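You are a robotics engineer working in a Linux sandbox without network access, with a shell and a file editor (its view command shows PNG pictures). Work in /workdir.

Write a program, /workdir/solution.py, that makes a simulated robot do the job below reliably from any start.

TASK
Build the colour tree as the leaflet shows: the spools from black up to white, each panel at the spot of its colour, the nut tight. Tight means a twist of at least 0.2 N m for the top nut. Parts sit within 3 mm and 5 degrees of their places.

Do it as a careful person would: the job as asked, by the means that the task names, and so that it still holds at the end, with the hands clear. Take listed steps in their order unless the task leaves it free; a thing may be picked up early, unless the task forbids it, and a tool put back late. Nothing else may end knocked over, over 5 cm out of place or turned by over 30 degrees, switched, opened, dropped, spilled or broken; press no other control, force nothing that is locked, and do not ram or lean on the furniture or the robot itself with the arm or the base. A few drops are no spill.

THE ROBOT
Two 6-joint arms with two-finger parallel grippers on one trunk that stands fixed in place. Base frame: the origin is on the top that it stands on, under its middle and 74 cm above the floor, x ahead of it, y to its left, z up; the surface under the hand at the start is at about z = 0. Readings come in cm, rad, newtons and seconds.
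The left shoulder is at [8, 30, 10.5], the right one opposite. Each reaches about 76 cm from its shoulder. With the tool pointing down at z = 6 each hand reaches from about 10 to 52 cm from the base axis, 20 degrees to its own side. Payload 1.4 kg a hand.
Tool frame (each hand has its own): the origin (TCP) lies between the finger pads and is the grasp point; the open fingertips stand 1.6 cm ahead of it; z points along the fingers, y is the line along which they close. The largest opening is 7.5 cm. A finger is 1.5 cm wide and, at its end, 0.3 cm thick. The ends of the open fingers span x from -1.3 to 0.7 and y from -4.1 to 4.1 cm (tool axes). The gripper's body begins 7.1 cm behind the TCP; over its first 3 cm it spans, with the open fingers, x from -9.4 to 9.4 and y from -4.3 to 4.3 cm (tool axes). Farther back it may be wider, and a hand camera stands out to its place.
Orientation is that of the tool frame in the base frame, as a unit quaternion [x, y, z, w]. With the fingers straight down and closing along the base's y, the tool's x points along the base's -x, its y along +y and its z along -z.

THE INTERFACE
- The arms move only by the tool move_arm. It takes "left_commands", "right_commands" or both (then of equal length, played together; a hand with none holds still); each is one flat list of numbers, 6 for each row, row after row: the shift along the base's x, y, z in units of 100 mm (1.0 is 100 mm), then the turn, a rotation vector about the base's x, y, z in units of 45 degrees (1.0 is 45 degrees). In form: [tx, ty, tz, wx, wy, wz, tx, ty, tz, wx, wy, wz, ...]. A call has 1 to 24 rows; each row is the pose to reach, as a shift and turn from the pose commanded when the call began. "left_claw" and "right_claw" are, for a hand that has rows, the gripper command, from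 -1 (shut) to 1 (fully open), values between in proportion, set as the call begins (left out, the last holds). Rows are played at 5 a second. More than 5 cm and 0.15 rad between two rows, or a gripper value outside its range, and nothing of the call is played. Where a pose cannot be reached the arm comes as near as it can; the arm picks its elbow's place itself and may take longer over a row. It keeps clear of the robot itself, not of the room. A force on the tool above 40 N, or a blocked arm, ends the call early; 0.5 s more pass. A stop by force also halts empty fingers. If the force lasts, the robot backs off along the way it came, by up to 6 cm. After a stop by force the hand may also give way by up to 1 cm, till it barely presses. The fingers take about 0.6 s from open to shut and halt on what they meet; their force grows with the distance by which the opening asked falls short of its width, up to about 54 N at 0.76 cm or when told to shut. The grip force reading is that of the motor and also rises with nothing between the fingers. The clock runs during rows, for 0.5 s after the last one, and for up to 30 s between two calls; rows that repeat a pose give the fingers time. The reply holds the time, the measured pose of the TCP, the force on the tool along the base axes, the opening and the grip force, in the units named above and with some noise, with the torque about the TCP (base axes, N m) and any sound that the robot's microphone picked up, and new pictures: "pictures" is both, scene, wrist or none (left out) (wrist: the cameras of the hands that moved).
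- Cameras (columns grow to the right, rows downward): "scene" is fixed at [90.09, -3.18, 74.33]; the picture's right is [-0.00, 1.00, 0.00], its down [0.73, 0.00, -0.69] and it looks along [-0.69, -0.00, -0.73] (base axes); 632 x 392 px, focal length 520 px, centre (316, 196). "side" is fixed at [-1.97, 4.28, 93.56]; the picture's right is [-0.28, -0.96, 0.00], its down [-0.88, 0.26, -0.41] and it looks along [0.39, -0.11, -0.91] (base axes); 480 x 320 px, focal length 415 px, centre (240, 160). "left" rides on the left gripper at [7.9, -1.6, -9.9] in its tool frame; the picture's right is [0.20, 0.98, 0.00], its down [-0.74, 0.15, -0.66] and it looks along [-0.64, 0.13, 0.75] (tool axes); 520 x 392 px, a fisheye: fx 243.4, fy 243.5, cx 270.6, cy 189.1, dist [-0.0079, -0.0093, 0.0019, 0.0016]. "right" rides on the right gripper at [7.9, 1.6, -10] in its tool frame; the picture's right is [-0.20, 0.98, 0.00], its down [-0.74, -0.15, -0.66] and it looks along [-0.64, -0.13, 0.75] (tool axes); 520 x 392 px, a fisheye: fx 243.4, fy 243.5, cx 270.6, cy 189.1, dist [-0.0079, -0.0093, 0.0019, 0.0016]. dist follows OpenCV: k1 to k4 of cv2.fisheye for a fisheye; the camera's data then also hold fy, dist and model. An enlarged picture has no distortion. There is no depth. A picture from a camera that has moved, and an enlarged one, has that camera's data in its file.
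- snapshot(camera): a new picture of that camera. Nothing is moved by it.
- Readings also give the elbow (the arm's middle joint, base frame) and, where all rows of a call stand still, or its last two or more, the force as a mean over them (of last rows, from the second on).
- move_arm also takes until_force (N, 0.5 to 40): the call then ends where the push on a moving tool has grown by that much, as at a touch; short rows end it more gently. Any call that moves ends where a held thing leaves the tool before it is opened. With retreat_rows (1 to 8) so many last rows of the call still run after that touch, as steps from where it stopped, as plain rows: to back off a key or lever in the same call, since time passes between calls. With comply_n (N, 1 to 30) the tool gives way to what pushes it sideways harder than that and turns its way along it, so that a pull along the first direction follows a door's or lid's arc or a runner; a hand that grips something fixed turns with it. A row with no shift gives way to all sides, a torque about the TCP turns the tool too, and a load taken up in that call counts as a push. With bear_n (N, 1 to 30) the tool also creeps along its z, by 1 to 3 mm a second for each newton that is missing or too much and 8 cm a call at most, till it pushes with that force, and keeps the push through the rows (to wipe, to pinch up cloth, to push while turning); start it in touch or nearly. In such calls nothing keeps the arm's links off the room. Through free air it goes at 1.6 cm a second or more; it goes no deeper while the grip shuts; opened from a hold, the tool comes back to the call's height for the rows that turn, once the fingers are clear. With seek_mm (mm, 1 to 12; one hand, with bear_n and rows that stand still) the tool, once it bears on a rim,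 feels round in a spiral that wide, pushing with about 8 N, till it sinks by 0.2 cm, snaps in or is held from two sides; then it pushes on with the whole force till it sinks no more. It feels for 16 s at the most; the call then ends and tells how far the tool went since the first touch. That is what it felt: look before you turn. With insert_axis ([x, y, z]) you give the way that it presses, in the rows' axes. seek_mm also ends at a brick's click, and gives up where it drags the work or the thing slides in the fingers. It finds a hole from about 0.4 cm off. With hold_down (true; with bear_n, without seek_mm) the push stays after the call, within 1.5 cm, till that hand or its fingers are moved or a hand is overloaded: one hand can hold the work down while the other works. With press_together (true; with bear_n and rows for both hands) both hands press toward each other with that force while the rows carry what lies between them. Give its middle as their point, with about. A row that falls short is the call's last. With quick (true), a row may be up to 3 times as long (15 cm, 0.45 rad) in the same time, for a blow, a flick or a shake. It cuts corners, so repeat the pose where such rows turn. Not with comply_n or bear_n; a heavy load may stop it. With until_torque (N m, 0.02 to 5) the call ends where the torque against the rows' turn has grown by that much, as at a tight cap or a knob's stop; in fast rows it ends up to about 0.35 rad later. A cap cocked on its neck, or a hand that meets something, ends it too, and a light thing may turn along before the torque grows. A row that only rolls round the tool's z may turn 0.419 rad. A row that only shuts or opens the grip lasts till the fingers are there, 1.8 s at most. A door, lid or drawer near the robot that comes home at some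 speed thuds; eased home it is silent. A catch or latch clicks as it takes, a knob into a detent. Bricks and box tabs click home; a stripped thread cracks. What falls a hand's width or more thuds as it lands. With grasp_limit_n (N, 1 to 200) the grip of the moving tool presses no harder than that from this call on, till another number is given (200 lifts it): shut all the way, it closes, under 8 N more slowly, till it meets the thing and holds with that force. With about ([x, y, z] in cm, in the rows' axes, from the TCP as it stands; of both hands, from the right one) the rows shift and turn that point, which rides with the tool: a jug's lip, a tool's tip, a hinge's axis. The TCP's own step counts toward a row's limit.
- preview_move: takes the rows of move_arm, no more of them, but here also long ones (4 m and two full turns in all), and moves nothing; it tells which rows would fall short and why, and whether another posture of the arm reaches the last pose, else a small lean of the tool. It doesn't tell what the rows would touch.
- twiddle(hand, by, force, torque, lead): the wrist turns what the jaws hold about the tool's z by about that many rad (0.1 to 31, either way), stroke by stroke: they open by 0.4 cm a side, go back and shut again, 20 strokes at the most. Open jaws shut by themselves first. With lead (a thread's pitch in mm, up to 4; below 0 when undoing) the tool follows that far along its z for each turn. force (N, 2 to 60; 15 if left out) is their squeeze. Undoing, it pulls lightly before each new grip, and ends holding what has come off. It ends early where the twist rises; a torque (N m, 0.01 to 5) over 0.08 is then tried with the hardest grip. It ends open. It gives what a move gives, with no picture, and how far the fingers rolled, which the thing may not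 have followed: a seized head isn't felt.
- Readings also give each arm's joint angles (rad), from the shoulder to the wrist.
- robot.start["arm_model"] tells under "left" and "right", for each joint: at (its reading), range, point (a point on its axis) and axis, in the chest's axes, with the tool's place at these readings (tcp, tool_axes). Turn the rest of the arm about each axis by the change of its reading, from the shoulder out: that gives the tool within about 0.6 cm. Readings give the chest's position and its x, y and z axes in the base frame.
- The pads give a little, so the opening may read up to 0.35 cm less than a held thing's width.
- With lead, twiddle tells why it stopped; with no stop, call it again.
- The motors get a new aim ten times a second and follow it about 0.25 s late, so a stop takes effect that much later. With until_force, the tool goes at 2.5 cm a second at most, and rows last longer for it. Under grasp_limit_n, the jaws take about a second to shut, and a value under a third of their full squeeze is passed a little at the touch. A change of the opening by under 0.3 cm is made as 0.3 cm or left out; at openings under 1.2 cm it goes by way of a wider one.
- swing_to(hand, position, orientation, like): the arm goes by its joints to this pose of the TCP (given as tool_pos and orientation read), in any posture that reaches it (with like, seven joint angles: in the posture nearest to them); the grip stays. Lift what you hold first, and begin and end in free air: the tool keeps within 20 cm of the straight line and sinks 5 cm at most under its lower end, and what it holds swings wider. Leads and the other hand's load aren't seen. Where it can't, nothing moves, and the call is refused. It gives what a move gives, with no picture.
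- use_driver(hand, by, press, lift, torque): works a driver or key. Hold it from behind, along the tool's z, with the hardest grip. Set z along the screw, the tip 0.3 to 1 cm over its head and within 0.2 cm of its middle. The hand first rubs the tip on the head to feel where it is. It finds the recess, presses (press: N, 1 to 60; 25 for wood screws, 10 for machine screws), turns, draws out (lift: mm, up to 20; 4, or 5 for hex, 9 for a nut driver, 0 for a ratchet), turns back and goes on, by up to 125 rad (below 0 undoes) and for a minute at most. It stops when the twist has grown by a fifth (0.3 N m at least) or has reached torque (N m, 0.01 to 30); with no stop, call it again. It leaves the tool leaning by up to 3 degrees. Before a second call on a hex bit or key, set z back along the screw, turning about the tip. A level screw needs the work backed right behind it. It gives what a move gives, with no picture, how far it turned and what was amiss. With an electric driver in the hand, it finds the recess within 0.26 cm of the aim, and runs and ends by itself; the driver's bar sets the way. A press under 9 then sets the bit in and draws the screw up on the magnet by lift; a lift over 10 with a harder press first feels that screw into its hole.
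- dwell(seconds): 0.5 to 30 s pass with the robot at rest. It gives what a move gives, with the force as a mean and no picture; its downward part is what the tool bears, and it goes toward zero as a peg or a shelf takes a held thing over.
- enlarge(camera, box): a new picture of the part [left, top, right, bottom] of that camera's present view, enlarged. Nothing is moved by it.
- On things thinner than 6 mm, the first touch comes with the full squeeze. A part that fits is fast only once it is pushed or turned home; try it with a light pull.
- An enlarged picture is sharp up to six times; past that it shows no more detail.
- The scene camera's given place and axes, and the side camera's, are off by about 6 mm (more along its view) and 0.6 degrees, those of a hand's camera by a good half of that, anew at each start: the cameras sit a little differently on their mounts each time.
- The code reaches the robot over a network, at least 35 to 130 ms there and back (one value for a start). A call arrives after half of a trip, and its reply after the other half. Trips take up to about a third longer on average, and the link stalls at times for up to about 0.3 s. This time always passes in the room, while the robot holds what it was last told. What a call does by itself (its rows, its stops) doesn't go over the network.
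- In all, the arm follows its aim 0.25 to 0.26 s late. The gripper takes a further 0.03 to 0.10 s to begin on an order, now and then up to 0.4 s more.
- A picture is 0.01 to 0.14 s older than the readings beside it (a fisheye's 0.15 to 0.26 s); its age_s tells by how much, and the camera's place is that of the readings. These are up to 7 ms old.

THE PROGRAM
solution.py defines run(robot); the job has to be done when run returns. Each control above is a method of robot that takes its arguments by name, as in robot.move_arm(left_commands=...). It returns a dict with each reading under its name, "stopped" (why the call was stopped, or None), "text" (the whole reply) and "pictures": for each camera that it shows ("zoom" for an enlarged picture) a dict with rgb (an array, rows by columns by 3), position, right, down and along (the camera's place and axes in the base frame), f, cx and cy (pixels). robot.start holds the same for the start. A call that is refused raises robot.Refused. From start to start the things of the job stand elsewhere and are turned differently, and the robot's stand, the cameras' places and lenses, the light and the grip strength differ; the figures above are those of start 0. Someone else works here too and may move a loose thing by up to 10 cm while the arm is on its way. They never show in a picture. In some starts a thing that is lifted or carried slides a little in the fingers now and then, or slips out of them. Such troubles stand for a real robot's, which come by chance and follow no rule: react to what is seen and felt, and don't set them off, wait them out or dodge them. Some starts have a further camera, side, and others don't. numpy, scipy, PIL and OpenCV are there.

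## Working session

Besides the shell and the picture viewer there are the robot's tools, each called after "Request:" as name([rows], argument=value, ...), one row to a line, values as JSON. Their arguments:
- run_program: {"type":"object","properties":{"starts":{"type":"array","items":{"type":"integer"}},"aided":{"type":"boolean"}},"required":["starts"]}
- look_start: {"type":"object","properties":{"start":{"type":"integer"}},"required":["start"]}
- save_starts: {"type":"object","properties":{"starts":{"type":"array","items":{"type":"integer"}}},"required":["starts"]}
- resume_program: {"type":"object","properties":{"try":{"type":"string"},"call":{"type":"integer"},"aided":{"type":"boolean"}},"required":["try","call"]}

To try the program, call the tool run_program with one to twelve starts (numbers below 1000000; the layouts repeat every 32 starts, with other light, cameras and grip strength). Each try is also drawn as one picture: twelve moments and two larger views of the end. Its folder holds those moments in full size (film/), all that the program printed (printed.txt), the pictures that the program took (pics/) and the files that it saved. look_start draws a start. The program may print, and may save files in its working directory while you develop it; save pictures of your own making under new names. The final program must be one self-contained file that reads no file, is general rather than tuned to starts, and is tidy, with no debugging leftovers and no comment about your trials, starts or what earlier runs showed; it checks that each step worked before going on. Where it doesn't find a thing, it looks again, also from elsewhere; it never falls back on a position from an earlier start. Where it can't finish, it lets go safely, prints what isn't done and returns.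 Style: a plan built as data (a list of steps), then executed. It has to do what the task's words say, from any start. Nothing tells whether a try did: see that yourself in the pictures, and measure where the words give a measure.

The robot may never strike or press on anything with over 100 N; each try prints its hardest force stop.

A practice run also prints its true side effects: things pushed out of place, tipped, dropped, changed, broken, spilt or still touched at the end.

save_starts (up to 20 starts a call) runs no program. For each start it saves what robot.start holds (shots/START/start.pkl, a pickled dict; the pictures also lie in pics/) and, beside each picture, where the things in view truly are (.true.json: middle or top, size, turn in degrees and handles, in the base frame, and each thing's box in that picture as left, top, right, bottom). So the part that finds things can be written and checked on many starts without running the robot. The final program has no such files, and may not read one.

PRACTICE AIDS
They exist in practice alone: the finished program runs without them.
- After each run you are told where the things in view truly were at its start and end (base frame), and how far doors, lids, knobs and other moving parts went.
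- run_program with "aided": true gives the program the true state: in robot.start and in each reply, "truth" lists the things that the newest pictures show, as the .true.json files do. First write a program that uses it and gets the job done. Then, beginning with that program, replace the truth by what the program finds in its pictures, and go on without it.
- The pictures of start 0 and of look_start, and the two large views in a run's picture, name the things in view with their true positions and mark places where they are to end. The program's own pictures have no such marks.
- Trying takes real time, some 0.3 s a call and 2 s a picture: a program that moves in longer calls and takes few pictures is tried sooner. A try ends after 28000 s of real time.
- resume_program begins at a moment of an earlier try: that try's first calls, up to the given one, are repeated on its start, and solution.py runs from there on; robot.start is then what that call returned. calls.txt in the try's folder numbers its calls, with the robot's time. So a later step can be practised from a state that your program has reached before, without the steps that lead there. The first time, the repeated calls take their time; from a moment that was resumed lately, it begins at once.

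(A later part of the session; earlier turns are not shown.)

```bash
cd /workdir && cat src/e_find.py src/i_survey.py src/j_plan.py
```

```text
# ---------------------------------------------------------------- searching the table
# Pictures are redrawn as seen from above, at the heights where a thing shows a feature.
# A template is a list of (feature, height, points, weight), tried at every place and turn.

GRID = 0.4
PLACES = np.stack(np.meshgrid(np.arange(-4, 60, GRID), np.arange(-76, 76, GRID), indexing='ij'), -1)
# How much lighter and bluer than the table a part's top looks (logarithms), and the spread of each.
LOOK = {'black': (-0.58, 0.21, 0.2, 0.11), 'dark grey': (-0.23, 0.21, 0.15, 0.1), 'middle grey': (0.17, 0.21, 0.15, 0.1),
        'light grey': (0.45, 0.22, 0.17, 0.1), 'white': (0.68, 0.24, 0.2, 0.11), 'disc': (0.48, 0.24, 0.22, 0.11),
        'nut': (0.1, -0.6, 0.5, 0.3), 'foot': (-0.45, 0.25, 0.3, 0.2)}


class Survey:
    """A view with its bird's-eye pictures; what the robot's arms hide in it is left out."""

    def __init__(self, view, arms):
        self.view, self.levels = view, {}
        coarse = np.stack(np.meshgrid(*[np.arange(3, n, 6) for n in view.size]), -1)
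        covered = hidden(view.eye + 250 * view.ray(coarse.reshape(-1, 2)), view.eye, arms + FIXTURES)
        covered = cv2.dilate(np.uint8(covered.reshape(coarse.shape[:2])), np.ones((3, 3), np.uint8))
        self.covered = cv2.resize(covered, tuple(view.size), interpolation=cv2.INTER_NEAREST)
        rgb, weight = self.level(0.0)
        logs = np.log(rgb + np.float32(5))
        usual = np.median(logs[weight > 0], axis=0) if weight.any() else 0
        step = logs - usual
        plain = np.float32((weight > 0) & (np.ptp(step, axis=-1) < 0.1) & (np.abs(step[..., 1]) < 0.5))[..., None]
        self.table = np.float32(usual + cv2.blur(step * plain, (31, 31)) / (cv2.blur(plain, (31, 31))[..., None] + 0.02))

    def level(self, z):
        """The picture drawn at this height, and how much each place in it counts."""
        if z not in self.levels:
            view, points = self.view, np.insert(PLACES, 2, z, axis=-1)
            uv, way = view.pixel(points), view.eye - points
            distance = norm(way, axis=-1)
            seen = view.holds(uv) & (way @ view.T[:3, 2] < 0) & (sample(self.covered, uv) == 0)
            weight = seen * (view.f[0] / distance / 6).clip(0, 1) * (way[..., 2] / distance * 2.5 - 0.5).clip(0, 1)
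            self.levels[z] = np.uint8(view.colour(uv)), np.uint8(255 * weight)
        rgb, weight = self.levels[z]
        return rgb, weight / np.float32(255)

    def shade(self, z):
        """How much lighter and how much bluer than the table each place is."""
        step = np.log(self.level(z)[0] + np.float32(5)) - self.table
        return step.mean(-1), step[..., 2] - step[..., 0]

    def feature(self, name, z):
        """How much each place looks like a kind of part, or like a colour (name, least strength)."""
        if name not in LOOK:
            return (likeness(self.level(z)[0], name[0]) / name[1] * 2.5 - 2).clip(0, 1)
        (light, blue), (light_is, blue_is, light_by, blue_by) = self.shade(z), LOOK[name]
        return np.exp(-0.5 * (((light - light_is) / light_by) ** 2 + ((blue - blue_is) / blue_by) ** 2))


def circles(*radii, centre=(0, 0)):
    a = np.arange(40) * np.pi / 20
    return np.concatenate([np.c_[np.cos(a), np.sin(a)] * r + centre for r in radii])


def round_template(name):
    r, z = RADIUS[name], 1.2 if name == 'nut' else HEIGHT[name]
    return [(name, z, circles(*np.linspace(0.75, r - 0.3, 4)), 1.3), (name, z, circles(r + 0.6, r + 1.1), -1.3),
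            (name, z, circles(0.1), -0.3)]


def sideways_template(name):
    r, z = RADIUS[name], round(1.7 * RADIUS[name], 1)
    return [(name, z, circles(0.3, 0.7), 0.7), (name, z, circles(r + 0.7, r + 1.2), -0.7)]


def foot_template():
    template = [('foot', FOOT_H, circles(3, 4, 5), 0.3), ('foot', FOOT_H, circles(9.5), -0.3)]
    for k, colour in enumerate(COLOURS):
        spot = (rz(k * np.pi / 3) @ X * SPOT_AT)[:2]
        template += [((colour, 0.22), FOOT_H, circles(0.2, 0.45, centre=spot), 0.15),
                     ((colour, 0.22), FOOT_H, circles(1.5, centre=spot), -0.15)]
    return template


def standing_template(colour):
    def strip(x0, x1, y=0.0):
        return np.linspace((x0, y), (x1, y), 30) - (TAB_W / 2, 0)
    tint = colour, TINT[colour][2]
    template = [(tint, 15.5, strip(0, 4), -0.1)]
    for row, cells in enumerate(CELLS[colour]):
        z, end = round(STAND_FLOOR + TAB_H + (row + 0.5) * CELL_H, 1), cells * CELL_W
        template += [(tint, z, strip(0.2, end - 0.2), 0.08 * cells),
                     (tint, z, np.r_[strip(-1.6, -0.4), strip(end + 0.4, end + 1.6)], -0.16),
                     (tint, z, np.r_[strip(0, end, -1.5), strip(0, end, 1.5)], -0.04 * cells)]
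    return template


def flat_template(colour, T):
    points = np.array(list(itertools.product(*[np.arange(-11, 11, 0.3)] * 2, [THICK / 2])))
    outside = clearance(points[:, None], 0, moved(SHAPE[colour], T))
    tint = colour, TINT[colour][2]
    return [(tint, 0.8, points[outside < 0, :2], 1.2), (tint, 0.8, points[abs(outside - 0.9) < 0.5, :2], -1.2)]


def sweep(surveys, template, turns=1, count=6):
    """The best few places and turns of a template on the table, as (score, pose)."""
    maps = {}
    for name, z in {part[:2] for part in template}:
        weights = [survey.level(z)[1] for survey in surveys]
        maps[name, z] = sum(s.feature(name, z) * w for s, w in zip(surveys, weights)) / (sum(weights) + 0.2)
    half = int(max(norm(part[2], axis=1).max() for part in template) / GRID) + 2
    scores = np.zeros((turns,) + PLACES.shape[:2], np.float32)
    for k, (key, image) in itertools.product(range(turns), maps.items()):
        kernel = np.zeros((2 * half + 1,) * 2, np.float32)
        for _, _, points, weight in (part for part in template if part[:2] == key):
            cells = np.rint(points @ rz(2 * np.pi * k / turns)[:2, :2].T / GRID).astype(int) + half
            np.add.at(kernel, tuple(cells.T), weight / len(points))
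        scores[k] += cv2.filter2D(np.float32(image), -1, kernel, borderType=cv2.BORDER_CONSTANT)
    best = np.argwhere((scores >= maximum_filter(scores, (turns // 4 + 1, 11, 11), mode='wrap')) & (scores > 0.1))
    best = best[np.argsort(-scores[tuple(best.T)])[:count]]
    return [(scores[k, i, j], pose((*PLACES[i, j], 0), rz(2 * np.pi * k / turns))) for k, i, j in best]


def examine(surveys, name, T, blockers):
    """Fits a part near T to the pictures that show that place best."""
    middle = at(T, middle_of(name))
    cell = tuple(np.rint((middle[:2] - PLACES[0, 0]) / GRID).astype(int).clip(0, np.subtract(PLACES.shape[:2], 1)))

    def clarity(survey):
        sharpness = min(survey.view.f[0] / norm(survey.view.eye - middle), 20)
        weight = survey.level(8.1 if middle[2] > 5 else 2.4)[1][cell]
        return weight and weight * sharpness * (1 - hidden(corners(name, T), survey.view.eye, blockers).mean())

    cov, met, count = resting_doubt(name, T, 0.6), 0, 20
    for survey in sorted(filter(clarity, surveys), key=clarity)[:-6:-1]:
        blur = doubt(T, 0.35, 0.5 * DEG, survey.view.eye)
        T, cov, found = refine([survey.view], model_of(name), T, cov, blur, blockers, 1)
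        met, count = met + found.support * found.count, count + found.count
    return Fit(T, cov, met, count)


def candidates(surveys, name, blockers, fallen):
    """Poses in which a part may be, each with its worth. One that has fallen may lie any way up."""
    if name in COLOURS:
        faces = [grounded(name, rx(side * np.pi / 2)) for side in (-1, 1) if fallen]
        ways = [(standing_template(name), [pose(STAND_FLOOR * Z)]), *((flat_template(name, T), [T]) for T in faces)]
    else:
        ends = [grounded(name, ry(a * DEG)) for a in ((0, 180) if fallen and name == 'nut' else (0,))]
        sides = [grounded(name, rz(a * DEG) @ ry(np.pi / 2)) for a in range(0, 360 if name == 'nut' else 180, 30)]
        ways = [(round_template(name), ends), *[(sideways_template(name), sides)] * (fallen and name != 'disc')]
    for template, rests in ways:
        for score, T in sweep(surveys, template, *((48, 4) if name in COLOURS else (1, 10 if name == 'nut' else 6))):
            if name in COLOURS or clearance(at(T, [0.5 * Z]), 0, blockers + FIXTURES) > 0.5:
                fits = [examine(surveys, name, T @ rest, blockers) for rest in rests]
                found = max(fits, key=lambda f: (f.support - 0.4) * f.count)
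                yield found.support + 0.5 * score, found.T


def find_panel(surveys, colour, blockers, fallen):
    return max([(0.55, None), *candidates(surveys, colour, blockers, colour in fallen)], key=lambda pair: pair[0])[1]


def find_rounds(surveys, names, blockers, fallen):
    """The poses of the turned parts. The spools look alike, so the places are shared out among all."""
    places, worths, poses = [], np.zeros((len(names), 20 * len(names))), {}
    for row, name in enumerate(names):
        for worth, T in candidates(surveys, name, blockers, name in fallen):
            if worth > 0.72:
                middle = at(T, middle_of(name))
                column = next((k for k, p in enumerate(places) if norm(p - middle) < 2), len(places))
                places += [middle] * (column == len(places))
                if worth > worths[row, column]:
                    worths[row, column], poses[row, column] = worth, T
    return {names[row]: poses[row, column] for row, column in zip(*linear_sum_assignment(-worths)) if worths[row, column]}


# ---------------------------------------------------------------- surveying the table

def record(camera, view):
    return Survey(view, [solid for arm in camera.scene.arms for solid in arm.solids()])


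def scan(arm):
    """Takes the hand's camera along an arc above the table, and pauses for each view."""
    for a in (-1, -0.35, 0.35, 1):
        q = posture(arm.base(), arm.base() @ pose(R=rz(a)) @ pose((24, 0, 13), ry(np.pi - 28 * DEG)))
        if arm.room(q) > 0 and arm.clearance(q[None], arm.surroundings())[0] > 2:
            arm.travel(q)
            yield arm
    arm.park()


def tour(arm, point, stops):
    """Takes the hand's camera to very different postures from which it sees the point, and pauses in each."""
    q, _ = arm.vantages(point, 24, 52, 0.55)
    seen = [arm.joints()]
    for stop in range(min(stops, len(q))):
        novelty = norm(q[:, None] - np.array(seen), axis=-1).min(1)
        seen.append(q[novelty.argmax() if stop else novelty.argmin()])
        arm.travel(seen[-1], margin=3.5)
        yield arm
    arm.park()


def find_foot(scene):
    """Looks for the foot with one camera after another: first where it was, if that is known."""
    known = [scene.lying['foot']] if 'foot' in scene.lying else []
    for camera in itertools.chain(scene.fixed, *map(scan, scene.arms)):
        for guess in known + [T for _, T in sweep([record(camera, camera.picture())], foot_template(), 60, 2)]:
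            views = camera.pictures(corners('foot', guess))
            if views:
                own = doubt(guess, [1.5, 1.5, 0], [0, 0, 4 * DEG])
                T, _, found = refine(views, scene.tree(), guess, own, camera.doubt(guess), scene.blockers('foot'))
                if found.support > (0.4 if known else 0.5) and found.count > 120:
                    if not known or norm(gap(T, known[0]) * [8, 8, 8, 1, 1, 1]) > 0.4:
                        scene.set_foot(T)
                    return
    raise Trouble('the foot is not to be seen')


def photograph(scene):
    """Pictures of the whole table. On the way each camera learns its errors from the foot."""
    foot, surveys = scene.lying['foot'], []
    for camera in itertools.chain(scene.fixed, *(tour(arm, at(foot, 4 * Z), 4) for arm in scene.arms)):
        views = camera.pictures(corners('foot', foot))
        if views and camera.register(views) and camera in scene.arms:
            surveys.append(record(camera, views[0]))
    for camera in scene.fixed:
        tiles = [box((x, y, 0), (x + 28, y + 32, 4)).corners for x in (1, 27) for y in foot[1, 3] + np.arange(-58, 30, 28)]
        surveys += [record(camera, view) for view in [camera.picture(), *camera.pictures(*tiles)]]
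    for arm in itertools.chain(*map(scan, scene.arms)):
        surveys += [record(arm, arm.picture()), record(arm, arm.picture((140, 0, 400, 200)))]
    return surveys


def find_parts(scene, surveys, names):
    for name in names:
        scene.lying.pop(name, None)
    for colour in (name for name in names if name in COLOURS):
        T = find_panel(surveys, colour, scene.things(), scene.fallen)
        if T is not None:
            scene.lying[colour] = T
    for colour in (name for name in names if name in COLOURS and name in scene.lying and not scene.placed(name)):
        scene.lying[colour] = examine(surveys, colour, scene.lying[colour], scene.things(colour)).T
        if standing(scene.lying[colour]):
            scene.stands[colour] = scene.lying[colour]
    scene.lying.update(find_rounds(surveys, [name for name in names if name in RADIUS], scene.things(), scene.fallen))


def survey(scene):
    """Finds the foot and all parts that are still to be built in, looking again from elsewhere for any missing."""
    for arm in scene.arms:
        arm.park()
    find_foot(scene)
    for arm in scene.arms:
        arm.park()
    scene.fence(*UNKNOWN)
    names = [name for name in (*COLOURS, *RADIUS) if name not in scene.built and not scene.holder(name)]
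    left_on_tree = {name: scene.lying[name] for name in names if scene.placed(name)}
    surveys = photograph(scene)
    find_parts(scene, surveys, names)
    for x in (18, 38):
        if set(names) <= set(scene.lying):
            break
        scene.fallen |= set(names) - set(scene.lying)
        for y in scene.lying['foot'][1, 3] + np.array([-36, -12, 12, 36]):
            for arm in tour(scene.arms[int(y < 0)], np.array([x, y, 2]), 2):
                surveys += [record(arm, view) for view in arm.pictures(np.array([x, y, 2]) + 13 * BEVELS)]
        find_parts(scene, surveys, names)
    scene.lying = left_on_tree | scene.lying
    scene.fence()


# ---------------------------------------------------------------- the steps

def raise_hands(scene):
    for arm in scene.arms:
        arm.rise()


def fetch_round(scene, name):
    """Gets a turned part into a hand that can put it on the rod; from afar, by way of the table's middle."""
    for _ in range(6):
        arm = scene.holder(name)
        if arm is None and not standing(scene.lying[name]):
            stand_up(scene, name)
            continue
        if arm is None:
            arm, hold = choose_round_pick(scene, name)
            take(arm, name, hold)
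        if rod_merit(arm, name, inv(arm.grip)).max() > 0:
            return arm
        places = free_places(scene, name)
        places = places[(pick_merit(arm, name, places[:, None] @ YAWS, inv(arm.grip)) > 0.8).any(1)][::2]
        values = np.array([round_values(scene, name, T)[1].max() for T in places])
        set_down(arm, places[values > values.max(initial=0) - 0.15][:, None] @ YAWS)
    raise Trouble('no hand gets it to the rod')


def fetch_panel(scene, colour):
    """Gets a panel into a hand that can put it in its slot, passing it from hand to hand as often as that needs."""
    arm = scene.holder(colour)
    if arm is None:
        arm, hold = choose_panel_pick(scene, colour)
        take(arm, colour, hold)
    for _ in range(5):
        if not by_edges(colour, inv(arm.grip)) and slot_merit(arm, colour, inv(arm.grip)) > 0:
            return arm
        arm = hand_over(arm)
        check_grip(arm)
    raise Trouble('no hand gets it to its slot')


def thread_on(scene, name):
    if not scene.placed(name):
        put_on_rod(fetch_round(scene, name))
    if not sits_well(scene, name):
        raise Trouble('it does not sit in its place')


def plug_in(scene, colour):
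    if not scene.placed(colour):
        put_in_slot(fetch_panel(scene, colour))
    true_up(scene, colour)


def screw_on(scene, name):
    if not scene.placed(name):
        start_on_thread(fetch_round(scene, name))
    holds = round_holds(name)
    merits = np.array([rod_merit(arm, name, holds).max(-1) for arm in scene.arms])
    side, k = np.unravel_index(merits.argmax(), merits.shape)
    scene.arms[1 - side].park()
    screw_down(scene.arms[side], holds[k])


def clear_hands(scene):
    for arm in scene.arms:
        arm.park()


Step = collections.namedtuple('Step', 'title action part', defaults=[None])
PLAN = [Step('raise the hands', raise_hands),
        Step('find the parts', survey),
        *(Step(f'put the {name} spool on the rod', thread_on, name) for name in SPOOLS),
        *(Step(f'put the {colour} panel in its slot', plug_in, colour)
          for colour in ('yellow', 'orange', 'red', 'purple', 'blue', 'green')),
        Step('put the disc on the rod', thread_on, 'disc'),
        Step('screw the nut on tight', screw_on, 'nut'),
        *(Step(f'see that the {colour} panel still stands upright', plug_in, colour) for colour in COLOURS),
        Step('clear the hands', clear_hands)]
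ATTEMPTS = 5


# ---------------------------------------------------------------- carrying out the plan

def back_off(arm):
    """Gets a hand clear after trouble. It keeps its part only if that is still in the fingers and free to lift."""
    name = arm.load
    if name:
        balls = load_balls(name)
        caught = clearance(at(arm.held(), balls[:, :3]), 0, arm.scene.things()) < -0.3
        if gripping(arm) and not caught:
            return arm.glide(shifted(arm.tool(), 2.5 * Z), keep=0)
        arm.scene.lying[name], arm.load = arm.held(), None
        arm.scene.fallen.add(name)
    arm.jaws(min(FULL_OPENING, arm.width() + 1.5))
    arm.withdraw()


def regain_footing(scene):
    """After trouble: backs the hands off, looks at the whole table anew, and at how a part lies in a hand."""
    for arm in sorted(scene.arms, key=lambda arm: bool(arm.load)):
        with contextlib.suppress(Trouble):
            back_off(arm)
    survey(scene)
    for arm in scene.arms:
        if arm.load:
            review_grip(arm)


def carry_out(scene, step):
    for attempt in range(ATTEMPTS):
        try:
            if attempt:
                regain_footing(scene)
            if step.part is None:
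                step.action(scene)
            elif step.part in scene.lying or scene.holder(step.part):
                step.action(scene, step.part)
            else:
                raise Trouble('it is not to be found')
            return True
        except (Trouble, scene.robot.Refused) as trouble:
            print(f'Trouble with "{step.title}": {trouble}')
    return False


def give_up(scene, steps):
    """Puts what the hands hold on the table, draws them back, and tells what is left undone."""
    for arm in scene.arms:
        with contextlib.suppress(Trouble, scene.robot.Refused):
            if arm.load:
                sides = [pose(R=ry(a * DEG)) for a in ((0, 90, 180, 270) if arm.load in COLOURS else (0,))]
                sides = np.array([shifted(T, -corners(arm.load, T)[:, 2].min() * Z) for T in sides])
                set_down(arm, free_places(scene, arm.load)[:, None, None] @ YAWS[:, None] @ sides)
            arm.park()
    print('Not done:', '; '.join(step.title for step in steps))


def next_step(scene, steps):
    """The first of the steps, unless it is for a panel that cannot be taken before its neighbours are gone."""
    panels = itertools.takewhile(lambda step: step.action is plug_in, steps)
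    return next((step for step in panels if not hemmed_in(scene, step.part)), steps[0])


def run(robot):
    scene, steps = Scene(robot), list(PLAN)
    while steps:
        step = next_step(scene, steps)
        if not carry_out(scene, step):
            return give_up(scene, steps)
        steps.remove(step)
    print('The colour tree is built.')
```

```bash
cd /workdir && cat src/f_arm.py
```

```text
# ---------------------------------------------------------------- cameras and arms

class Trouble(Exception):
    """Something did not go as meant; the step may be tried again."""


class Stopped(Trouble):
    """A move ended early."""


class Scene:
    """Where the things are believed to be, and the robot's latest readings."""

    def __init__(self, robot):
        self.robot, self.readings = robot, robot.start
        self.lying = {}
        self.stands = {}
        self.built = set()
        self.fallen = set()
        self.tried = collections.defaultdict(list)
        self.fixtures = FIXTURES + UNKNOWN + [leaflet_zone(60, -60)]
        self.dice = np.random.default_rng(0)
        self.arms = [Arm(self, side) for side in BASES]
        self.fixed = [Camera(self, name) for name in ('side', 'scene') if name in robot.start['pictures']]

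    def other(self, arm):
        return self.arms[arm is self.arms[0]]

    def holder(self, name):
        return next((arm for arm in self.arms if arm.load == name), None)

    def things(self, without=None):
        """The solids of all that is on the table; without the foot is also without what is on it."""
        left_out = {without} | (self.built if without == 'foot' else set())
        solids = [s for name, T in self.lying.items() if name not in left_out for s in moved(SHAPE[name], T)]
        return solids + [s for T in self.stands.values() for s in moved(STAND, T)]

    def place_of(self, name):
        foot = self.lying['foot']
        return slot_pose(foot, name) if name in COLOURS else shifted(foot, SEAT[name] * Z)

    def placed(self, name):
        """Whether a part was left at its place on the tree, though it may not sit well there."""
        return name in self.lying and norm(gap(self.lying[name], self.place_of(name))[3:5]) < 1.3

    def set_foot(self, T):
        for name in self.built:
            self.lying[name] = T @ inv(self.lying['foot']) @ self.lying[name]
        self.lying['foot'] = T

    def fence(self, *more):
        """Keeps the arms to the part of the table on which the work lies."""
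        middle, ys = self.lying['foot'][1, 3], [T[1, 3] for T in self.lying.values()]
        left, right = max(62, max(ys) + 17), min(-62, min(ys) - 17)
        self.fixtures = [*FIXTURES, leaflet_zone(middle + 33, middle - 33), *more,
                         box((-20, left, 0), (90, 120, 28)), box((-20, -120, 0), (90, right, 28))]

    def tree(self):
        return tree_model({name: inv(self.lying['foot']) @ self.lying[name] for name in self.built})

    def blockers(self, without=None):
        """All that may hide something from a camera."""
        return self.things(without) + [s for arm in self.arms for s in arm.solids(without)]


class Camera:
    """A fixed camera. The errors of its given place are learned from sightings of the foot."""
    USUAL = np.zeros(6)
    SPREAD = np.r_[[0.8 * DEG] * 3, [1.3] * 3]
    WOBBLE = 0.02, 0.02 * DEG

    def __init__(self, scene, name):
        self.scene, self.name = scene, name
        self.lens = View(scene.robot.start['pictures'][name])
        self.errors = self.USUAL
        self.cov = np.diag(self.SPREAD ** 2)

    def given(self):
        return self.lens.given

    def place(self, errors):
        return nudged(self.given(), errors)

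    def aimed(self):
        """The camera's geometry as it stands now, without a new picture."""
        self.lens.T = self.place(self.errors)
        return self.lens

    def slopes(self, T):
        """How each error would seem to nudge a thing at T."""
        now = self.place(self.errors)
        steps = 1e-4 * np.eye(len(self.errors))
        return np.array([gap(now @ inv(self.place(self.errors + e)) @ T, T) for e in steps]).T / 1e-4

    def doubt(self, T):
        slopes = self.slopes(T)
        return slopes @ self.cov @ slopes.T + doubt(T, *self.WOBBLE, pivot=self.aimed().eye)

    def sight(self, points, name):
        """The share of these points on a part that the camera sees."""
        lens = self.aimed()
        in_view = lens.holds(lens.pixel(points)) & ((points - lens.eye) @ lens.T[:3, 2] > 1)
        return np.mean(in_view & ~hidden(points, lens.eye, self.scene.blockers(name)))

    def picture(self, frame=None):
        """The whole view, or an enlarged part (left, top, right, bottom) of it."""
        if frame is None:
            picture = self.scene.robot.snapshot(camera=self.name)['pictures'][self.name]
        else:
            picture = self.scene.robot.enlarge(camera=self.name, box=[int(v) for v in frame])['pictures']['zoom']
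        return View(picture, self.place(self.errors) @ inv(self.given()))

    def close_up(self, points, border=6):
        """An enlarged picture of the points, or None if they are out of view."""
        lens = self.aimed()
        uv = lens.pixel(points[(points - lens.eye) @ lens.T[:3, 2] > 1])
        if not lens.holds(uv).any():
            return None
        half = np.maximum(np.ptp(uv, axis=0) / 2 + border, lens.size / 14)
        middle = (uv.min(0) + uv.max(0)) / 2
        return self.picture(np.r_[(middle - half).clip(0, lens.size), (middle + half).clip(0, lens.size)])

    def pictures(self, *regions):
        """An enlarged picture of each set of points that is in view."""
        return [view for view in (self.close_up(points, 12) for points in regions) if view]

    def register(self, views):
        """Finds the foot in the views, learns from it, and sets the views true to it."""
        foot = self.scene.lying['foot']
        prior = self.doubt(foot)
        found = fit(views, self.scene.tree(), foot, prior, self.scene.blockers('foot'))
        if found.support < 0.36 or found.count < 60:
            return None
        step, self.cov = learned(self.cov, self.slopes(foot), prior, found, gap(found.T, foot))
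        self.errors = self.errors + step
        self.cov += np.diag((0.02 * self.SPREAD) ** 2)
        for view in views:
            view.T = foot @ inv(found.T) @ view.T
        return found


class Arm(Camera):
    """An arm with its hand camera. Its errors: joint offsets, sag, its base and the camera's mount."""
    USUAL = np.r_[np.radians([0, 0.35, 0, 0, 0, 0,  0, -0.45, -0.15, -0.65, -1.1, -1.5,  0, -1.1, 0]), 0, 0, -0.2, [0] * 6]
    SPREAD = np.r_[np.radians([0.5, 0.5, 0.4, 2.8, 1.6, 2.8,  0.1, 0.15, 0.15, 0.3, 0.3, 0.3,  0.35, 0.4, 1.2]), 2, 1.6, 0.2,
                   [0.3 * DEG] * 3, [0.3] * 3]
    WOBBLE = 0.08, 0.15 * DEG

    def __init__(self, scene, side):
        super().__init__(scene, side)
        self.nominal = pose(BASES[side])
        self.aim = self.reading()
        self.mount = inv(self.aim) @ self.lens.given
        self.camera_y = round(self.mount[1, 3], 1)
        self.load, self.grip, self.span = None, None, None

    # ----- where the arm is

    def reading(self):
        readings = self.scene.readings
        return pose(readings[self.name + '_tool_pos'], Rotation.from_quat(readings[self.name + '_orientation']).as_matrix())

    def width(self):
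        return self.scene.readings[self.name + '_gripper_width']

    def strained(self):
        """Whether the hand bears on something."""
        force = self.scene.readings[self.name + '_contact_force']
        return norm(force) > 11 or norm(gap(self.aim, self.reading())[3:]) > 1.8

    def bias(self, q, errors):
        """By how much the joints lie from their readings: an offset, and a sag under the hand's weight."""
        frames = chain(self.nominal, q)
        hand = frames[-1][..., :3, :] @ [-3, 0, -10, 1]
        levers = np.stack([np.cross(F[..., :3, axis], hand - F[..., :3, 3])[..., 2] for F, axis in zip(frames, AXES)], -1)
        return errors[:6] + errors[6:12] * levers / (0.7 * LEVERS)

    def given(self):
        return self.reading() @ self.mount

    def place(self, errors):
        q = posture(self.nominal, self.reading())
        tool = chain(nudged(self.nominal, errors[12:18]), q + self.bias(q, errors))[-1]
        return tool @ nudged(self.mount, errors[18:])

    def base(self):
        return nudged(self.nominal, self.errors[12:18])

    def joints(self, T=None):
        """The true posture now, or that to which a commanded pose leads."""
        q = posture(self.nominal, self.reading() if T is None else T)
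        return q + self.bias(q, self.errors)

    def tool(self):
        return chain(self.base(), self.joints())[-1]

    def held(self):
        return self.tool() @ self.grip

    def solids(self, without=None, q=None):
        frames = chain(self.base(), self.joints() if q is None else q)
        opening = self.width() + (0.7 if without == self.load and without in RADIUS else 0)
        solids = moved(hand_solids(round(opening, 1), self.camera_y), frames[-1])
        solids += [solid.moved(frames[k]) for k, solid in LINK_SOLIDS] + [CAMERA_BOX.moved(frames[-1] @ self.mount)]
        return solids + (moved(SHAPE[self.load], self.held()) if self.load not in (None, without) else [])

    def pictures(self, *regions):
        return [self.picture()] + super().pictures(*regions)

    # ----- where it can go

    def limits(self):
        low, high = LOW + self.errors[:6].clip(0) + 0.03, HIGH + self.errors[:6].clip(None, 0) - 0.03
        return np.maximum(low, [-2, -0.75, 0.55, -2, -2, -3]), np.minimum(high, [2, 2, 2.8, 2, 2, 3])

    def room(self, q):
        """How far a posture, or each of a stack, lies from the nearest joint limit."""
        low, high = self.limits()
        return np.minimum(q - low, high - q).min(-1)

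    def clearance(self, q, solids, opening=None, cargo=None):
        """The gap to the solids in each posture; cargo is a name with its poses in the tool frame."""
        frames = chain(self.base(), q)
        opening = round(self.width() if opening is None else opening, 1)
        groups = [(frames[k], balls) for k, balls in LINK_BALLS] + [(frames[-1], hand_balls(opening, self.camera_y))]
        if cargo:
            groups.append((frames[-1] @ cargo[1], load_balls(cargo[0])))
        points = np.concatenate([at(T, balls[:, :3]) for T, balls in groups], -2)
        return clearance(points, np.concatenate([balls[:, 3] for _, balls in groups]), solids)

    def surroundings(self):
        return self.scene.things() + self.scene.other(self).solids() + self.scene.fixtures + [TABLE]

    def keep_out(self):
        return moved(KEEP_OUT, self.base() @ inv(self.nominal))

    def allowed(self, near, T):
        """Whether the controller would let the arm travel to the pose `near`, and on to T with room to spare."""
        with contextlib.suppress(Trouble, self.scene.robot.Refused):
            route = self.route(posture(self.base(), near))
            ends = posture(self.base(), shifted(T, 0.5 * np.array([X, Y, -X, -Y])))
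            aims = self.aims(np.r_[route[::-(len(route) // 20 + 1)][::-1], ends])
            return 'short' not in self.scene.robot.preview_move(**self.rows(aims))['text']

    # ----- moving

    def aims(self, postures):
        return chain(self.nominal, postures - self.bias(postures, self.errors))[-1]

    def rows(self, aims):
        steps = np.array([gap(T, self.aim) for T in aims])
        for before, w in zip(steps[:, :3], steps[1:, :3]):
            w -= 2 * np.pi * unit(w) * (norm(w - before) > 4)
        return {self.name + '_commands': np.c_[steps[:, 3:] / 10, steps[:, :3] / (45 * DEG)].ravel().tolist()}

    def send(self, aims, **options):
        """Plays commanded poses, with further ones between those that lie too far apart."""
        aims = [T for A, B in zip([self.aim, *aims], aims) for T in between(A, B, 4.5, 0.14)]
        for first in range(0, len(aims), 24):
            part = aims[first:first + 24]
            reply = self.scene.readings = self.scene.robot.move_arm(**self.rows(part), **options)
            self.aim = self.reading()
            if reply['stopped']:
                raise Stopped(f"the {self.name} arm was {reply['stopped']}")
            if 'out of reach' in reply['text']:
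                raise Trouble(f'the {self.name} arm fell short')
            self.aim = part[-1]

    def play(self, postures, rest=1, **options):
        self.send(self.aims(np.concatenate([postures] + [postures[-1:]] * rest)), **options)

    def slide(self, aim, heights):
        self.send([shifted(aim, z * Z) for z in heights])

    def jaws(self, opening, **options):
        self.send([self.aim] * 2, **{self.name + '_claw': 2 * min(opening / FULL_OPENING, 1) - 1}, **options)
        return self.width()

    def glide(self, T, step=1.0, keep=1.0, **options):
        """Moves the tool straight to T. The command keeps this share of its present lead over the arm."""
        lead = self.joints(self.aim) - self.joints()
        q = posture(self.base(), between(self.tool(), T, step, min(0.11, step / 12)))
        if self.room(q[-1]) < -0.03:
            raise Trouble(f'the {self.name} arm cannot reach')
        self.play(q + lead * np.linspace(1, keep, len(q) + 1)[1:, None], **options)

    def settle(self, T, within, angle=1.0 * DEG):
        """Corrects until the tool is at T, or until it meets something just short of it."""
        for _ in range(5):
            now = self.tool()
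            miss, askew = gap(T, now)[3:], norm(gap(T, now)[:3]) > angle
            if norm(miss) < within and not askew:
                return
            self.glide(T if askew else shifted(now, miss))
            if self.strained():
                self.glide(self.tool(), keep=0.4)
                if norm(gap(T, self.tool())[3:]) > 0.8:
                    raise Trouble(f'something is in the way of the {self.name} hand')
                return

    def route(self, goal, margin=2.5):
        """Postures that lead to a goal clear of everything, and lie closer together where it is narrow."""
        if self.room(goal) < -0.03:
            raise Trouble(f'the {self.name} arm cannot reach')
        start, solids, barred = self.joints(), self.surroundings(), self.keep_out()
        cargo = self.load and (self.load, self.grip)
        ends = self.clearance(np.array([start, goal]), solids, cargo=cargo)
        least = min(1, self.clearance(np.array([start, goal]), barred).min() - 0.3)
        for wide in (margin, margin / 2, 0.6):
            def free(q):
                away = norm((q[:, None] - [start, goal]) * LEVERS, axis=-1)
                need = np.minimum(wide, (ends - 0.2 + 0.06 * (wide - 0.5) * away).min(-1))
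                return (self.clearance(q, solids, cargo=cargo) > need) & (self.clearance(q, barred) > least)
            path = plan_path(start, goal, free, *self.limits())
            if path:
                break
        else:
            raise Trouble(f'the {self.name} arm has no free path')
        rows = []
        for a, b in zip(path, path[1:]):
            fine = np.linspace(a, b, 60)
            tools = chain(self.base(), fine)[-1]
            steps = np.array([gap(B, A) for A, B in zip(tools, tools[1:])])
            size = np.maximum(norm(steps[:, 3:], axis=1), 30 * norm(steps[:, :3], axis=1))
            pace = (self.clearance(fine[1:], solids, cargo=cargo) + 0.3).clip(1.0, 3.6)
            clock = np.r_[0, np.cumsum(np.maximum(size / pace, np.abs(b - a).max() / 59 / 0.12))]
            ticks = np.linspace(0, clock[-1], int(clock[-1]) + 2)[1:]
            rows += [a + (b - a) * share for share in np.interp(ticks, clock, np.linspace(0, 1, 60))] + [b]
        return np.array(rows)

    def travel(self, goal, **options):
        self.play(self.route(goal, **options))

    def go(self, T):
        self.travel(posture(self.base(), T))

    def withdraw(self):
        """Draws the open hand away from what is near it, in a few straight legs: backward if it can."""
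        scene, T = self.scene, self.tool()
        solids = scene.things() + scene.other(self).solids() + [TABLE]
        least = min(self.clearance(self.joints()[None], self.surroundings())[0] - 0.2, 0.8)
        steps = np.arange(0, 11, 0.7)
        for _ in range(4):
            back = -T[:3, 2]
            ways = unit(np.array([back, Z + 2 * back, Z + back, 2 * Z + back, Z, *BEVELS @ T[:3, :3].T]))
            pitched = np.array([[T @ pose(R=ry(rate * s * DEG)) for s in steps] for rate in (0, -2.5, 2.5)])
            tools = pose(ways[:, None] * steps[:, None]) @ pitched[:, None]
            q = posture(self.base(), tools)
            free = self.clearance(q, solids)
            clear = np.minimum(free, self.clearance(q, scene.fixtures)) > least
            open_way = np.cumprod((self.room(q) > -0.03) & clear, axis=-1) > 0
            cost = 0.015 * steps + 0.03 * np.arange(len(ways)).clip(0, 8)[:, None] + np.array([0, 0.2, 0.2])[:, None, None]
            worth = free.clip(None, 2.6) + 0.05 * (tools[..., :3, 3] - T[:3, 3]) @ (back + Z) * (free < 2) - cost
            best = np.unravel_index(np.where(open_way, worth, -9).argmax(), worth.shape)
            T = tools[best]
            if best[-1]:
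                self.glide(T, 0.8)
            if free[best] > 2 or not best[-1]:
                return

    def park(self):
        """Draws the hand back and up, out of the other hand's way."""
        q = np.array([0.5 * np.sign(self.nominal[1, 3]), -0.6, 1.5, 1.2, 0, 0])
        if np.abs(self.joints() - q).max() > 0.15:
            self.travel(q)

    def rise(self):
        """Lifts the hand straight up from its start, leaning it outward as far as that needs."""
        T, outward, path = self.tool(), -rz(self.joints()[0]) @ Y, []
        for up in np.arange(1, 15, 1.5):
            q = posture(self.base(), np.array([shifted(swung(T, a * DEG * outward, T[:3, 3]), up * Z) for a in range(60)]))
            path.append(q[np.argmax(self.room(q) > 0)])
        self.play(np.array(path), rest=0)

    def vantages(self, point, near, far, steep):
        """Free postures in which the hand's camera looks down at the point, and the camera's places."""
        rng, n = self.scene.dice, 30000
        R = Rotation.random(n, rng).as_matrix()
        sight = np.einsum('nij,nj->ni', R, unit(rng.uniform((-0.55, -0.5, 1), (0.55, -0.15, 1), (n, 3))))
        down = sight[:, 2] < -steep
        eyes = point - sight[down] * rng.uniform(near, far, (down.sum(), 1))
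        q = posture(self.base(), pose(eyes, R[down]) @ inv(self.mount))
        good = np.flatnonzero(self.room(q) > 0.1)
        if len(good):
            good = good[self.clearance(q[good], self.surroundings(), cargo=self.load and (self.load, self.grip)) > 3.5]
        return q[good], eyes[good]
```

```bash
cd /workdir && cat src/g_grasp.py
```

```text
# ---------------------------------------------------------------- choosing how to hold a part
# A hold is the tool's pose in the part's frame. A way is a few tool poses that must all be free.

YAW_STEP = 12 * DEG
YAWS = pose(R=np.array([rz(k * YAW_STEP) for k in range(30)]))
# The nut is turned in strokes that swing the leaning hand so far to each side.
SWING = 4 * YAW_STEP
TIP_ABOVE = dict(dict.fromkeys(SPOOLS, 0.5), disc=0.0, nut=0.55)
# The leans (degrees) that a hand can take close to the table.
LEANS = (-35, -28, -20, -10, 0, 15, 30, 40, 46)
PANEL_OPENING, PANEL_RELEASE = 3.0, 1.8
HAND_OVER_COST = 0.8


def by_edges(name, holds):
    return name in COLOURS and np.abs(holds[..., 0, 1]).max() > 0.7


def thickness(name, hold):
    """How wide a part is between the fingers."""
    if name in RADIUS:
        return 2 * RADIUS[name]
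    return 2 * hold[0, 3] + TAB_W if by_edges(name, hold) else THICK


def opening_for(name, holds=np.eye(4)):
    if name in RADIUS:
        return min(FULL_OPENING, 2 * RADIUS[name] + 2.2)
    return FULL_OPENING if by_edges(name, holds) else PANEL_OPENING


def leaning(tilt, z):
    """The tool leaning by so many degrees from straight down, with its fingertips' lowest corner at the height z."""
    R = ry(np.pi - tilt * DEG)
    return pose(z * Z - R @ (np.interp(tilt, (-12, 10), (-0.7, 0.6)), 0, FINGERTIP), R)


def round_holds(name):
    """Holds with the fingertips just over the table, leaning more or less."""
    return np.array([leaning(tilt, TIP_ABOVE[name]) for tilt in (10, 18, 25, 31, 37, 42, 0, -12, -24, -35)])


def toppled_holds(name, T):
    """Holds across the axis of a turned part that lies at T on its side or on its head."""
    on_head = T[2, 2] < -0.5
    below = pose((*at(T, middle_of(name))[:2], corners(name, T)[:, 2].min()), rz(heading(T[:3, 2])))
    hands = np.array([leaning(tilt, 0.2 if on_head else 0.55) for tilt in LEANS])
    return (inv(T) @ below @ YAWS[::1 if on_head else len(YAWS) // 2] @ hands[:, None]).reshape(-1, 4, 4)


def backed(tools, distance):
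    """Where the tool stands before it moves in to a hold, and after it has let go."""
    return tools @ pose(-distance * Z)


@functools.lru_cache
def panel_holds(colour):
    """Holds with both pads well on the panel's faces, and what each is worth for pushing it home."""
    upper = itertools.product((-60, -45, -30, -15, 0, 8, 15, 22, 30, 37, 45, 60, 75),
                              np.arange(-1, 4, 0.8), (13, 12.3, 11.4, 10.4, 9.3, 8.2, 7.1))
    lower = itertools.product((-135, -90, 90, 135, 180), (-0.5, 1.5), (1.5, 3, 5, 8))
    holds = np.array([pose((x, 0, z), ry(np.pi - a * DEG) @ rz(roll))
                      for a, x, z in (*upper, *lower) for roll in (0, np.pi)])
    pads = at(holds, [(0, 0, 1.3), (-1.1, 0, 0.2), (0.5, 0, 0.2), (0, 0, -0.3)])
    on_face = (clearance(pads[:, :, None], 0, SHAPE[colour]) < 0.01).all(-1)
    body = hand_solids(PANEL_OPENING, 0)[4:] + [box((6, -3, -13), (11, 3, -8))]
    balls = load_balls(colour)
    free = clearance(at(np.linalg.inv(holds), balls[:, :3]), balls[:, 3], body) > 1.3
    holds = holds[on_face & free]
    depth = (clearance(at(holds, [(-0.5, 0, -1.3), (-0.5, 0, -2.2)])[:, :, None], 0, SHAPE[colour]) < 0.01).sum(-1)
    return holds, 0.08 * depth - 0.1 * (np.abs(holds[:, 0, 3]) - 0.5).clip(0)


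@functools.lru_cache
def edge_holds(colour):
    """Holds across a panel's narrower rows, for when its faces are out of reach, and what each is worth."""
    holds, worth = [], []
    for (low, high), side, roll in itertools.product(panel_boxes(colour), (-90, 90), (-90, 90)):
        width = high[0] - low[0]
        balls = hand_balls(width + 0.8, 0)
        for z in np.arange(low[2] + 0.6, high[2] - 0.5, 0.6) if width < FULL_OPENING - 1 else ():
            face = pose((low[0] + width / 2, 0, z), rx(side * DEG) @ rz(roll * DEG))
            flush = [(leaning(tilt, -0.35), -abs(tilt) / 80) for tilt in (-15, 0, 10, 20, 30)]
            deep = [(pose(R=ry(np.pi - tilt * DEG)) @ pose((0.2, 0, -0.8)), 0.3) for tilt in range(-75, 76, 15)]
            for hold, value in flush + deep:
                if clearance(at(face @ hold, balls[:, :3]), balls[:, 3], SHAPE[colour]) > 0.2:
                    holds.append(face @ hold)
                    worth.append(value - 0.04 * abs(z - 6))
    return np.array(holds), np.array(worth)


def beside(colour, hold, holds):
    """For each of the holds on a panel's faces, whether a second hand has room there while one hand is at `hold`."""
    balls = hand_balls(PANEL_OPENING, 0)
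    hand = hand_solids(opening_for(colour, hold), 0) + [box((6, -3, -13), (10.5, 3, -8.3))]
    return clearance(at(inv(hold) @ holds, balls[:, :3]), balls[:, 3], hand, 1.3) > 1.1


@functools.lru_cache
def hold_pairs(colour):
    holds = panel_holds(colour)[0]
    return np.array([beside(colour, hold, holds) for hold in holds])


def merit(arm, ways, solids, opening):
    """For each way, how comfortably the arm follows it: up to 1.5, or -inf if it cannot."""
    q = posture(arm.base(), np.stack(np.broadcast_arrays(*ways), -3))
    room = arm.room(q).min(-1) / 0.12
    free, off = np.zeros(room.shape), np.zeros(room.shape)
    if (room > 0).any():
        free[room > 0] = arm.clearance(q[room > 0], solids, opening).min(-1)
        off[room > 0] = arm.clearance(q[room > 0], arm.keep_out(), opening).min(-1)
    least = np.minimum(room, free)
    worth = least.clip(0, 1) + 0.06 * room.clip(0, 4) + 0.1 * free.clip(0, 2.5) - 0.08 * (3 - off).clip(0)
    return np.where(least > 0.05, worth, -np.inf)


def best_pick(scene, name, T, holds, merits):
    """The arm and hold of the highest merit that the controller allows, rather not like one tried at that place."""
    merits, tools = np.reshape(merits, (2, -1)), T @ holds
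    for _ in range(40):
        worth = merits.copy()
        for side, tool in scene.tried[name]:
            apart = norm(tools[:, :3] - tool[:3], axis=1) @ (1, 1, 1, 0.1)
            worth[side] -= 0.7 * np.exp(-(apart / 0.7) ** 2)
        side, k = np.unravel_index(worth.argmax(), worth.shape)
        if np.isinf(worth[side, k]):
            break
        scene.tried[name].append((side, tools[k]))
        scene.arms[1 - side].park()
        if scene.arms[side].allowed(approach(name, T, holds[k]), tools[k]):
            return scene.arms[side], holds[k]
        merits[side, k] = -np.inf
    raise Trouble('no hand can reach it')


def obstacles(arm, name):
    return arm.scene.things(name) + arm.scene.fixtures


def approach(name, T, holds):
    """From where the hand looks at a part at T before it moves in: its fingers are clear of the part there."""
    if name not in COLOURS:
        return shifted(backed(T @ holds, 3), 3 * Z)
    distances = np.arange(5, 12.0)
    tips = at(holds[..., None, :, :] @ pose(-distances[:, None] * Z), [(0, 0, FINGERTIP), (-2, 0, 0), (-4, 0, -2), (-6, 0, -4)])
    return T @ holds @ pose(-distances[(clearance(tips, 0, SHAPE[name]) > 1.8).argmax(-1)][..., None] * Z)


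def pick_merit(arm, name, T, holds):
    """The merit of taking a part at T by each of the holds. Only the fingertips may touch the table."""
    tools, opening = T @ holds, opening_for(name, holds)
    merits = merit(arm, [approach(name, T, holds), tools, shifted(tools, 3 * Z)], obstacles(arm, name), opening)
    balls = hand_balls(opening, arm.camera_y)
    heights = at(tools, balls[:, :3])[..., 2] - balls[:, 3]
    return np.where((heights > np.interp(balls[:, 2], (-6, 1), (0.7, -0.45))).all(-1), merits, -np.inf)


def slot_entry(slot):
    """Where a panel begins its way into the slot: above it and a little away from the trunk."""
    return slot @ pose((1.5, 0, FOOT_H - SLOT_FLOOR + 1.3))


def slot_merit(arm, colour, holds):
    slot = arm.scene.place_of(colour)
    ways = [slot_entry(slot) @ holds, shifted(slot @ holds, 2.9 * Z), slot @ holds, backed(slot @ holds, 3.5)]
    return merit(arm, ways, obstacles(arm, colour) + [TABLE], PANEL_RELEASE)


def rod_merit(arm, name, holds):
    """For each hold, and each turn of the part about the rod."""
    tools = arm.scene.lying['foot'] @ YAWS @ holds[..., None, :, :]
    ways = [shifted(tools, z * Z) for z in (ROD_TOP + 1.8, max(SEAT[name], 12.2))]
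    solids = [s for s in obstacles(arm, name) if norm(s.centre[:2] - arm.scene.lying['foot'][:2, 3]) > 0.5]
    merits = merit(arm, ways, solids, opening_for(name))
    return minimum_filter1d(merits, 2 * round(SWING / YAW_STEP) + 1, mode='wrap') if name == 'nut' else merits


def panel_values(scene, colour, hand_overs):
    """For each arm and hold, how good the best way into the slot is, with so many hand-overs at most."""
    holds, worth = panel_holds(colour)
    values = np.array([slot_merit(arm, colour, holds) + worth for arm in scene.arms])
    for _ in range(hand_overs):
        passed = np.where(hold_pairs(colour), values[::-1, None], -np.inf).max(-1)
        values = np.maximum(values, np.minimum(passed, 1.5) + 0.5 * worth - HAND_OVER_COST)
    return values


def hemmed_in(scene, colour):
    """Whether a panel that is still to be built in lies where no hand has room to take it."""
    if colour not in scene.lying or scene.placed(colour):
        return False
    merits = (pick_merit(arm, colour, scene.lying[colour], holds)
              for holds, _ in (panel_holds(colour), edge_holds(colour)) for arm in scene.arms)
    return not any(np.isfinite(merit).any() for merit in merits)


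def choose_panel_pick(scene, colour):
    """The arm and hold for a panel: by its faces if they can be reached, else by its edges."""
    T, holds = scene.lying[colour], panel_holds(colour)[0]
    with contextlib.suppress(Trouble):
        picks = np.array([pick_merit(arm, colour, T, holds) for arm in scene.arms])
        for hand_overs in (0, 3):
            total = picks + panel_values(scene, colour, hand_overs)
            if total.max() > 3 - HAND_OVER_COST:
                break
        return best_pick(scene, colour, T, holds, total)
    holds, worth = edge_holds(colour)
    return best_pick(scene, colour, T, holds, [pick_merit(arm, colour, T, holds) + worth for arm in scene.arms])


def choose_meeting(giver, taker):
    """The taker's hold on the giver's panel, and the panel's pose in free air for the hand-over."""
    scene, colour, given = giver.scene, giver.load, inv(giver.grip)
    holds = panel_holds(colour)[0]
    values = np.where(beside(colour, given, holds), panel_values(scene, colour, 2)[scene.arms.index(taker)], -np.inf)
    rng, n = np.random.default_rng(2), 5000
    places = pose(rng.uniform((20, -14, 24), (38, 14, 38), (n, 3)), Rotation.random(n, rng).as_matrix()) @ pose(-7 * Z)
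    solids = scene.things() + scene.fixtures
    gives = merit(giver, [places @ given, approach(colour, places, given)], solids, opening_for(colour, given))
    places, gives = places[gives > 1.2], gives[gives > 1.2]
    for _ in range(min(200, np.isfinite(values).sum())):
        k = values.argmax()
        takes = merit(taker, [places @ holds[k], approach(colour, places, holds[k])], solids, PANEL_OPENING)
        total = gives + takes - 0.01 * places[:, 2, 3]
        for j in np.argsort(-total)[:min(8, (takes > 1.1).sum())]:
            other = giver.solids(colour, posture(giver.base(), places[j] @ given))
            way = np.array([places[j] @ holds[k], approach(colour, places[j], holds[k])])
            if taker.clearance(posture(taker.base(), way), other, PANEL_OPENING).min() > 0.6:
                return holds[k], places[j]
        values -= 0.4 * (norm(holds[:, :3, :3] - holds[k, :3, :3], axis=(1, 2)) < 0.01)
        values[k] = -np.inf
    raise Trouble('there is no way to hand it over')


def round_values(scene, name, T):
    """For each arm and hold of a turned part at T: the merit of the pick, and that of the whole way to the rod."""
    holds = round_holds(name)
    picks = np.array([pick_merit(arm, name, T, YAWS @ holds[:, None]) for arm in scene.arms])
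    return picks, picks + [rod_merit(arm, name, holds).max(-1, keepdims=True) for arm in scene.arms]


def choose_round_pick(scene, name):
    """The arm and hold for a turned part. A pick that does not lead to the rod costs a second one."""
    picks, totals = round_values(scene, name, scene.lying[name])
    second = max(rod_merit(arm, name, round_holds(name)).max() for arm in scene.arms) - HAND_OVER_COST
    holds = (YAWS @ round_holds(name)[:, None]).reshape(-1, 4, 4)
    return best_pick(scene, name, scene.lying[name], holds, np.maximum(totals, picks + second))
```

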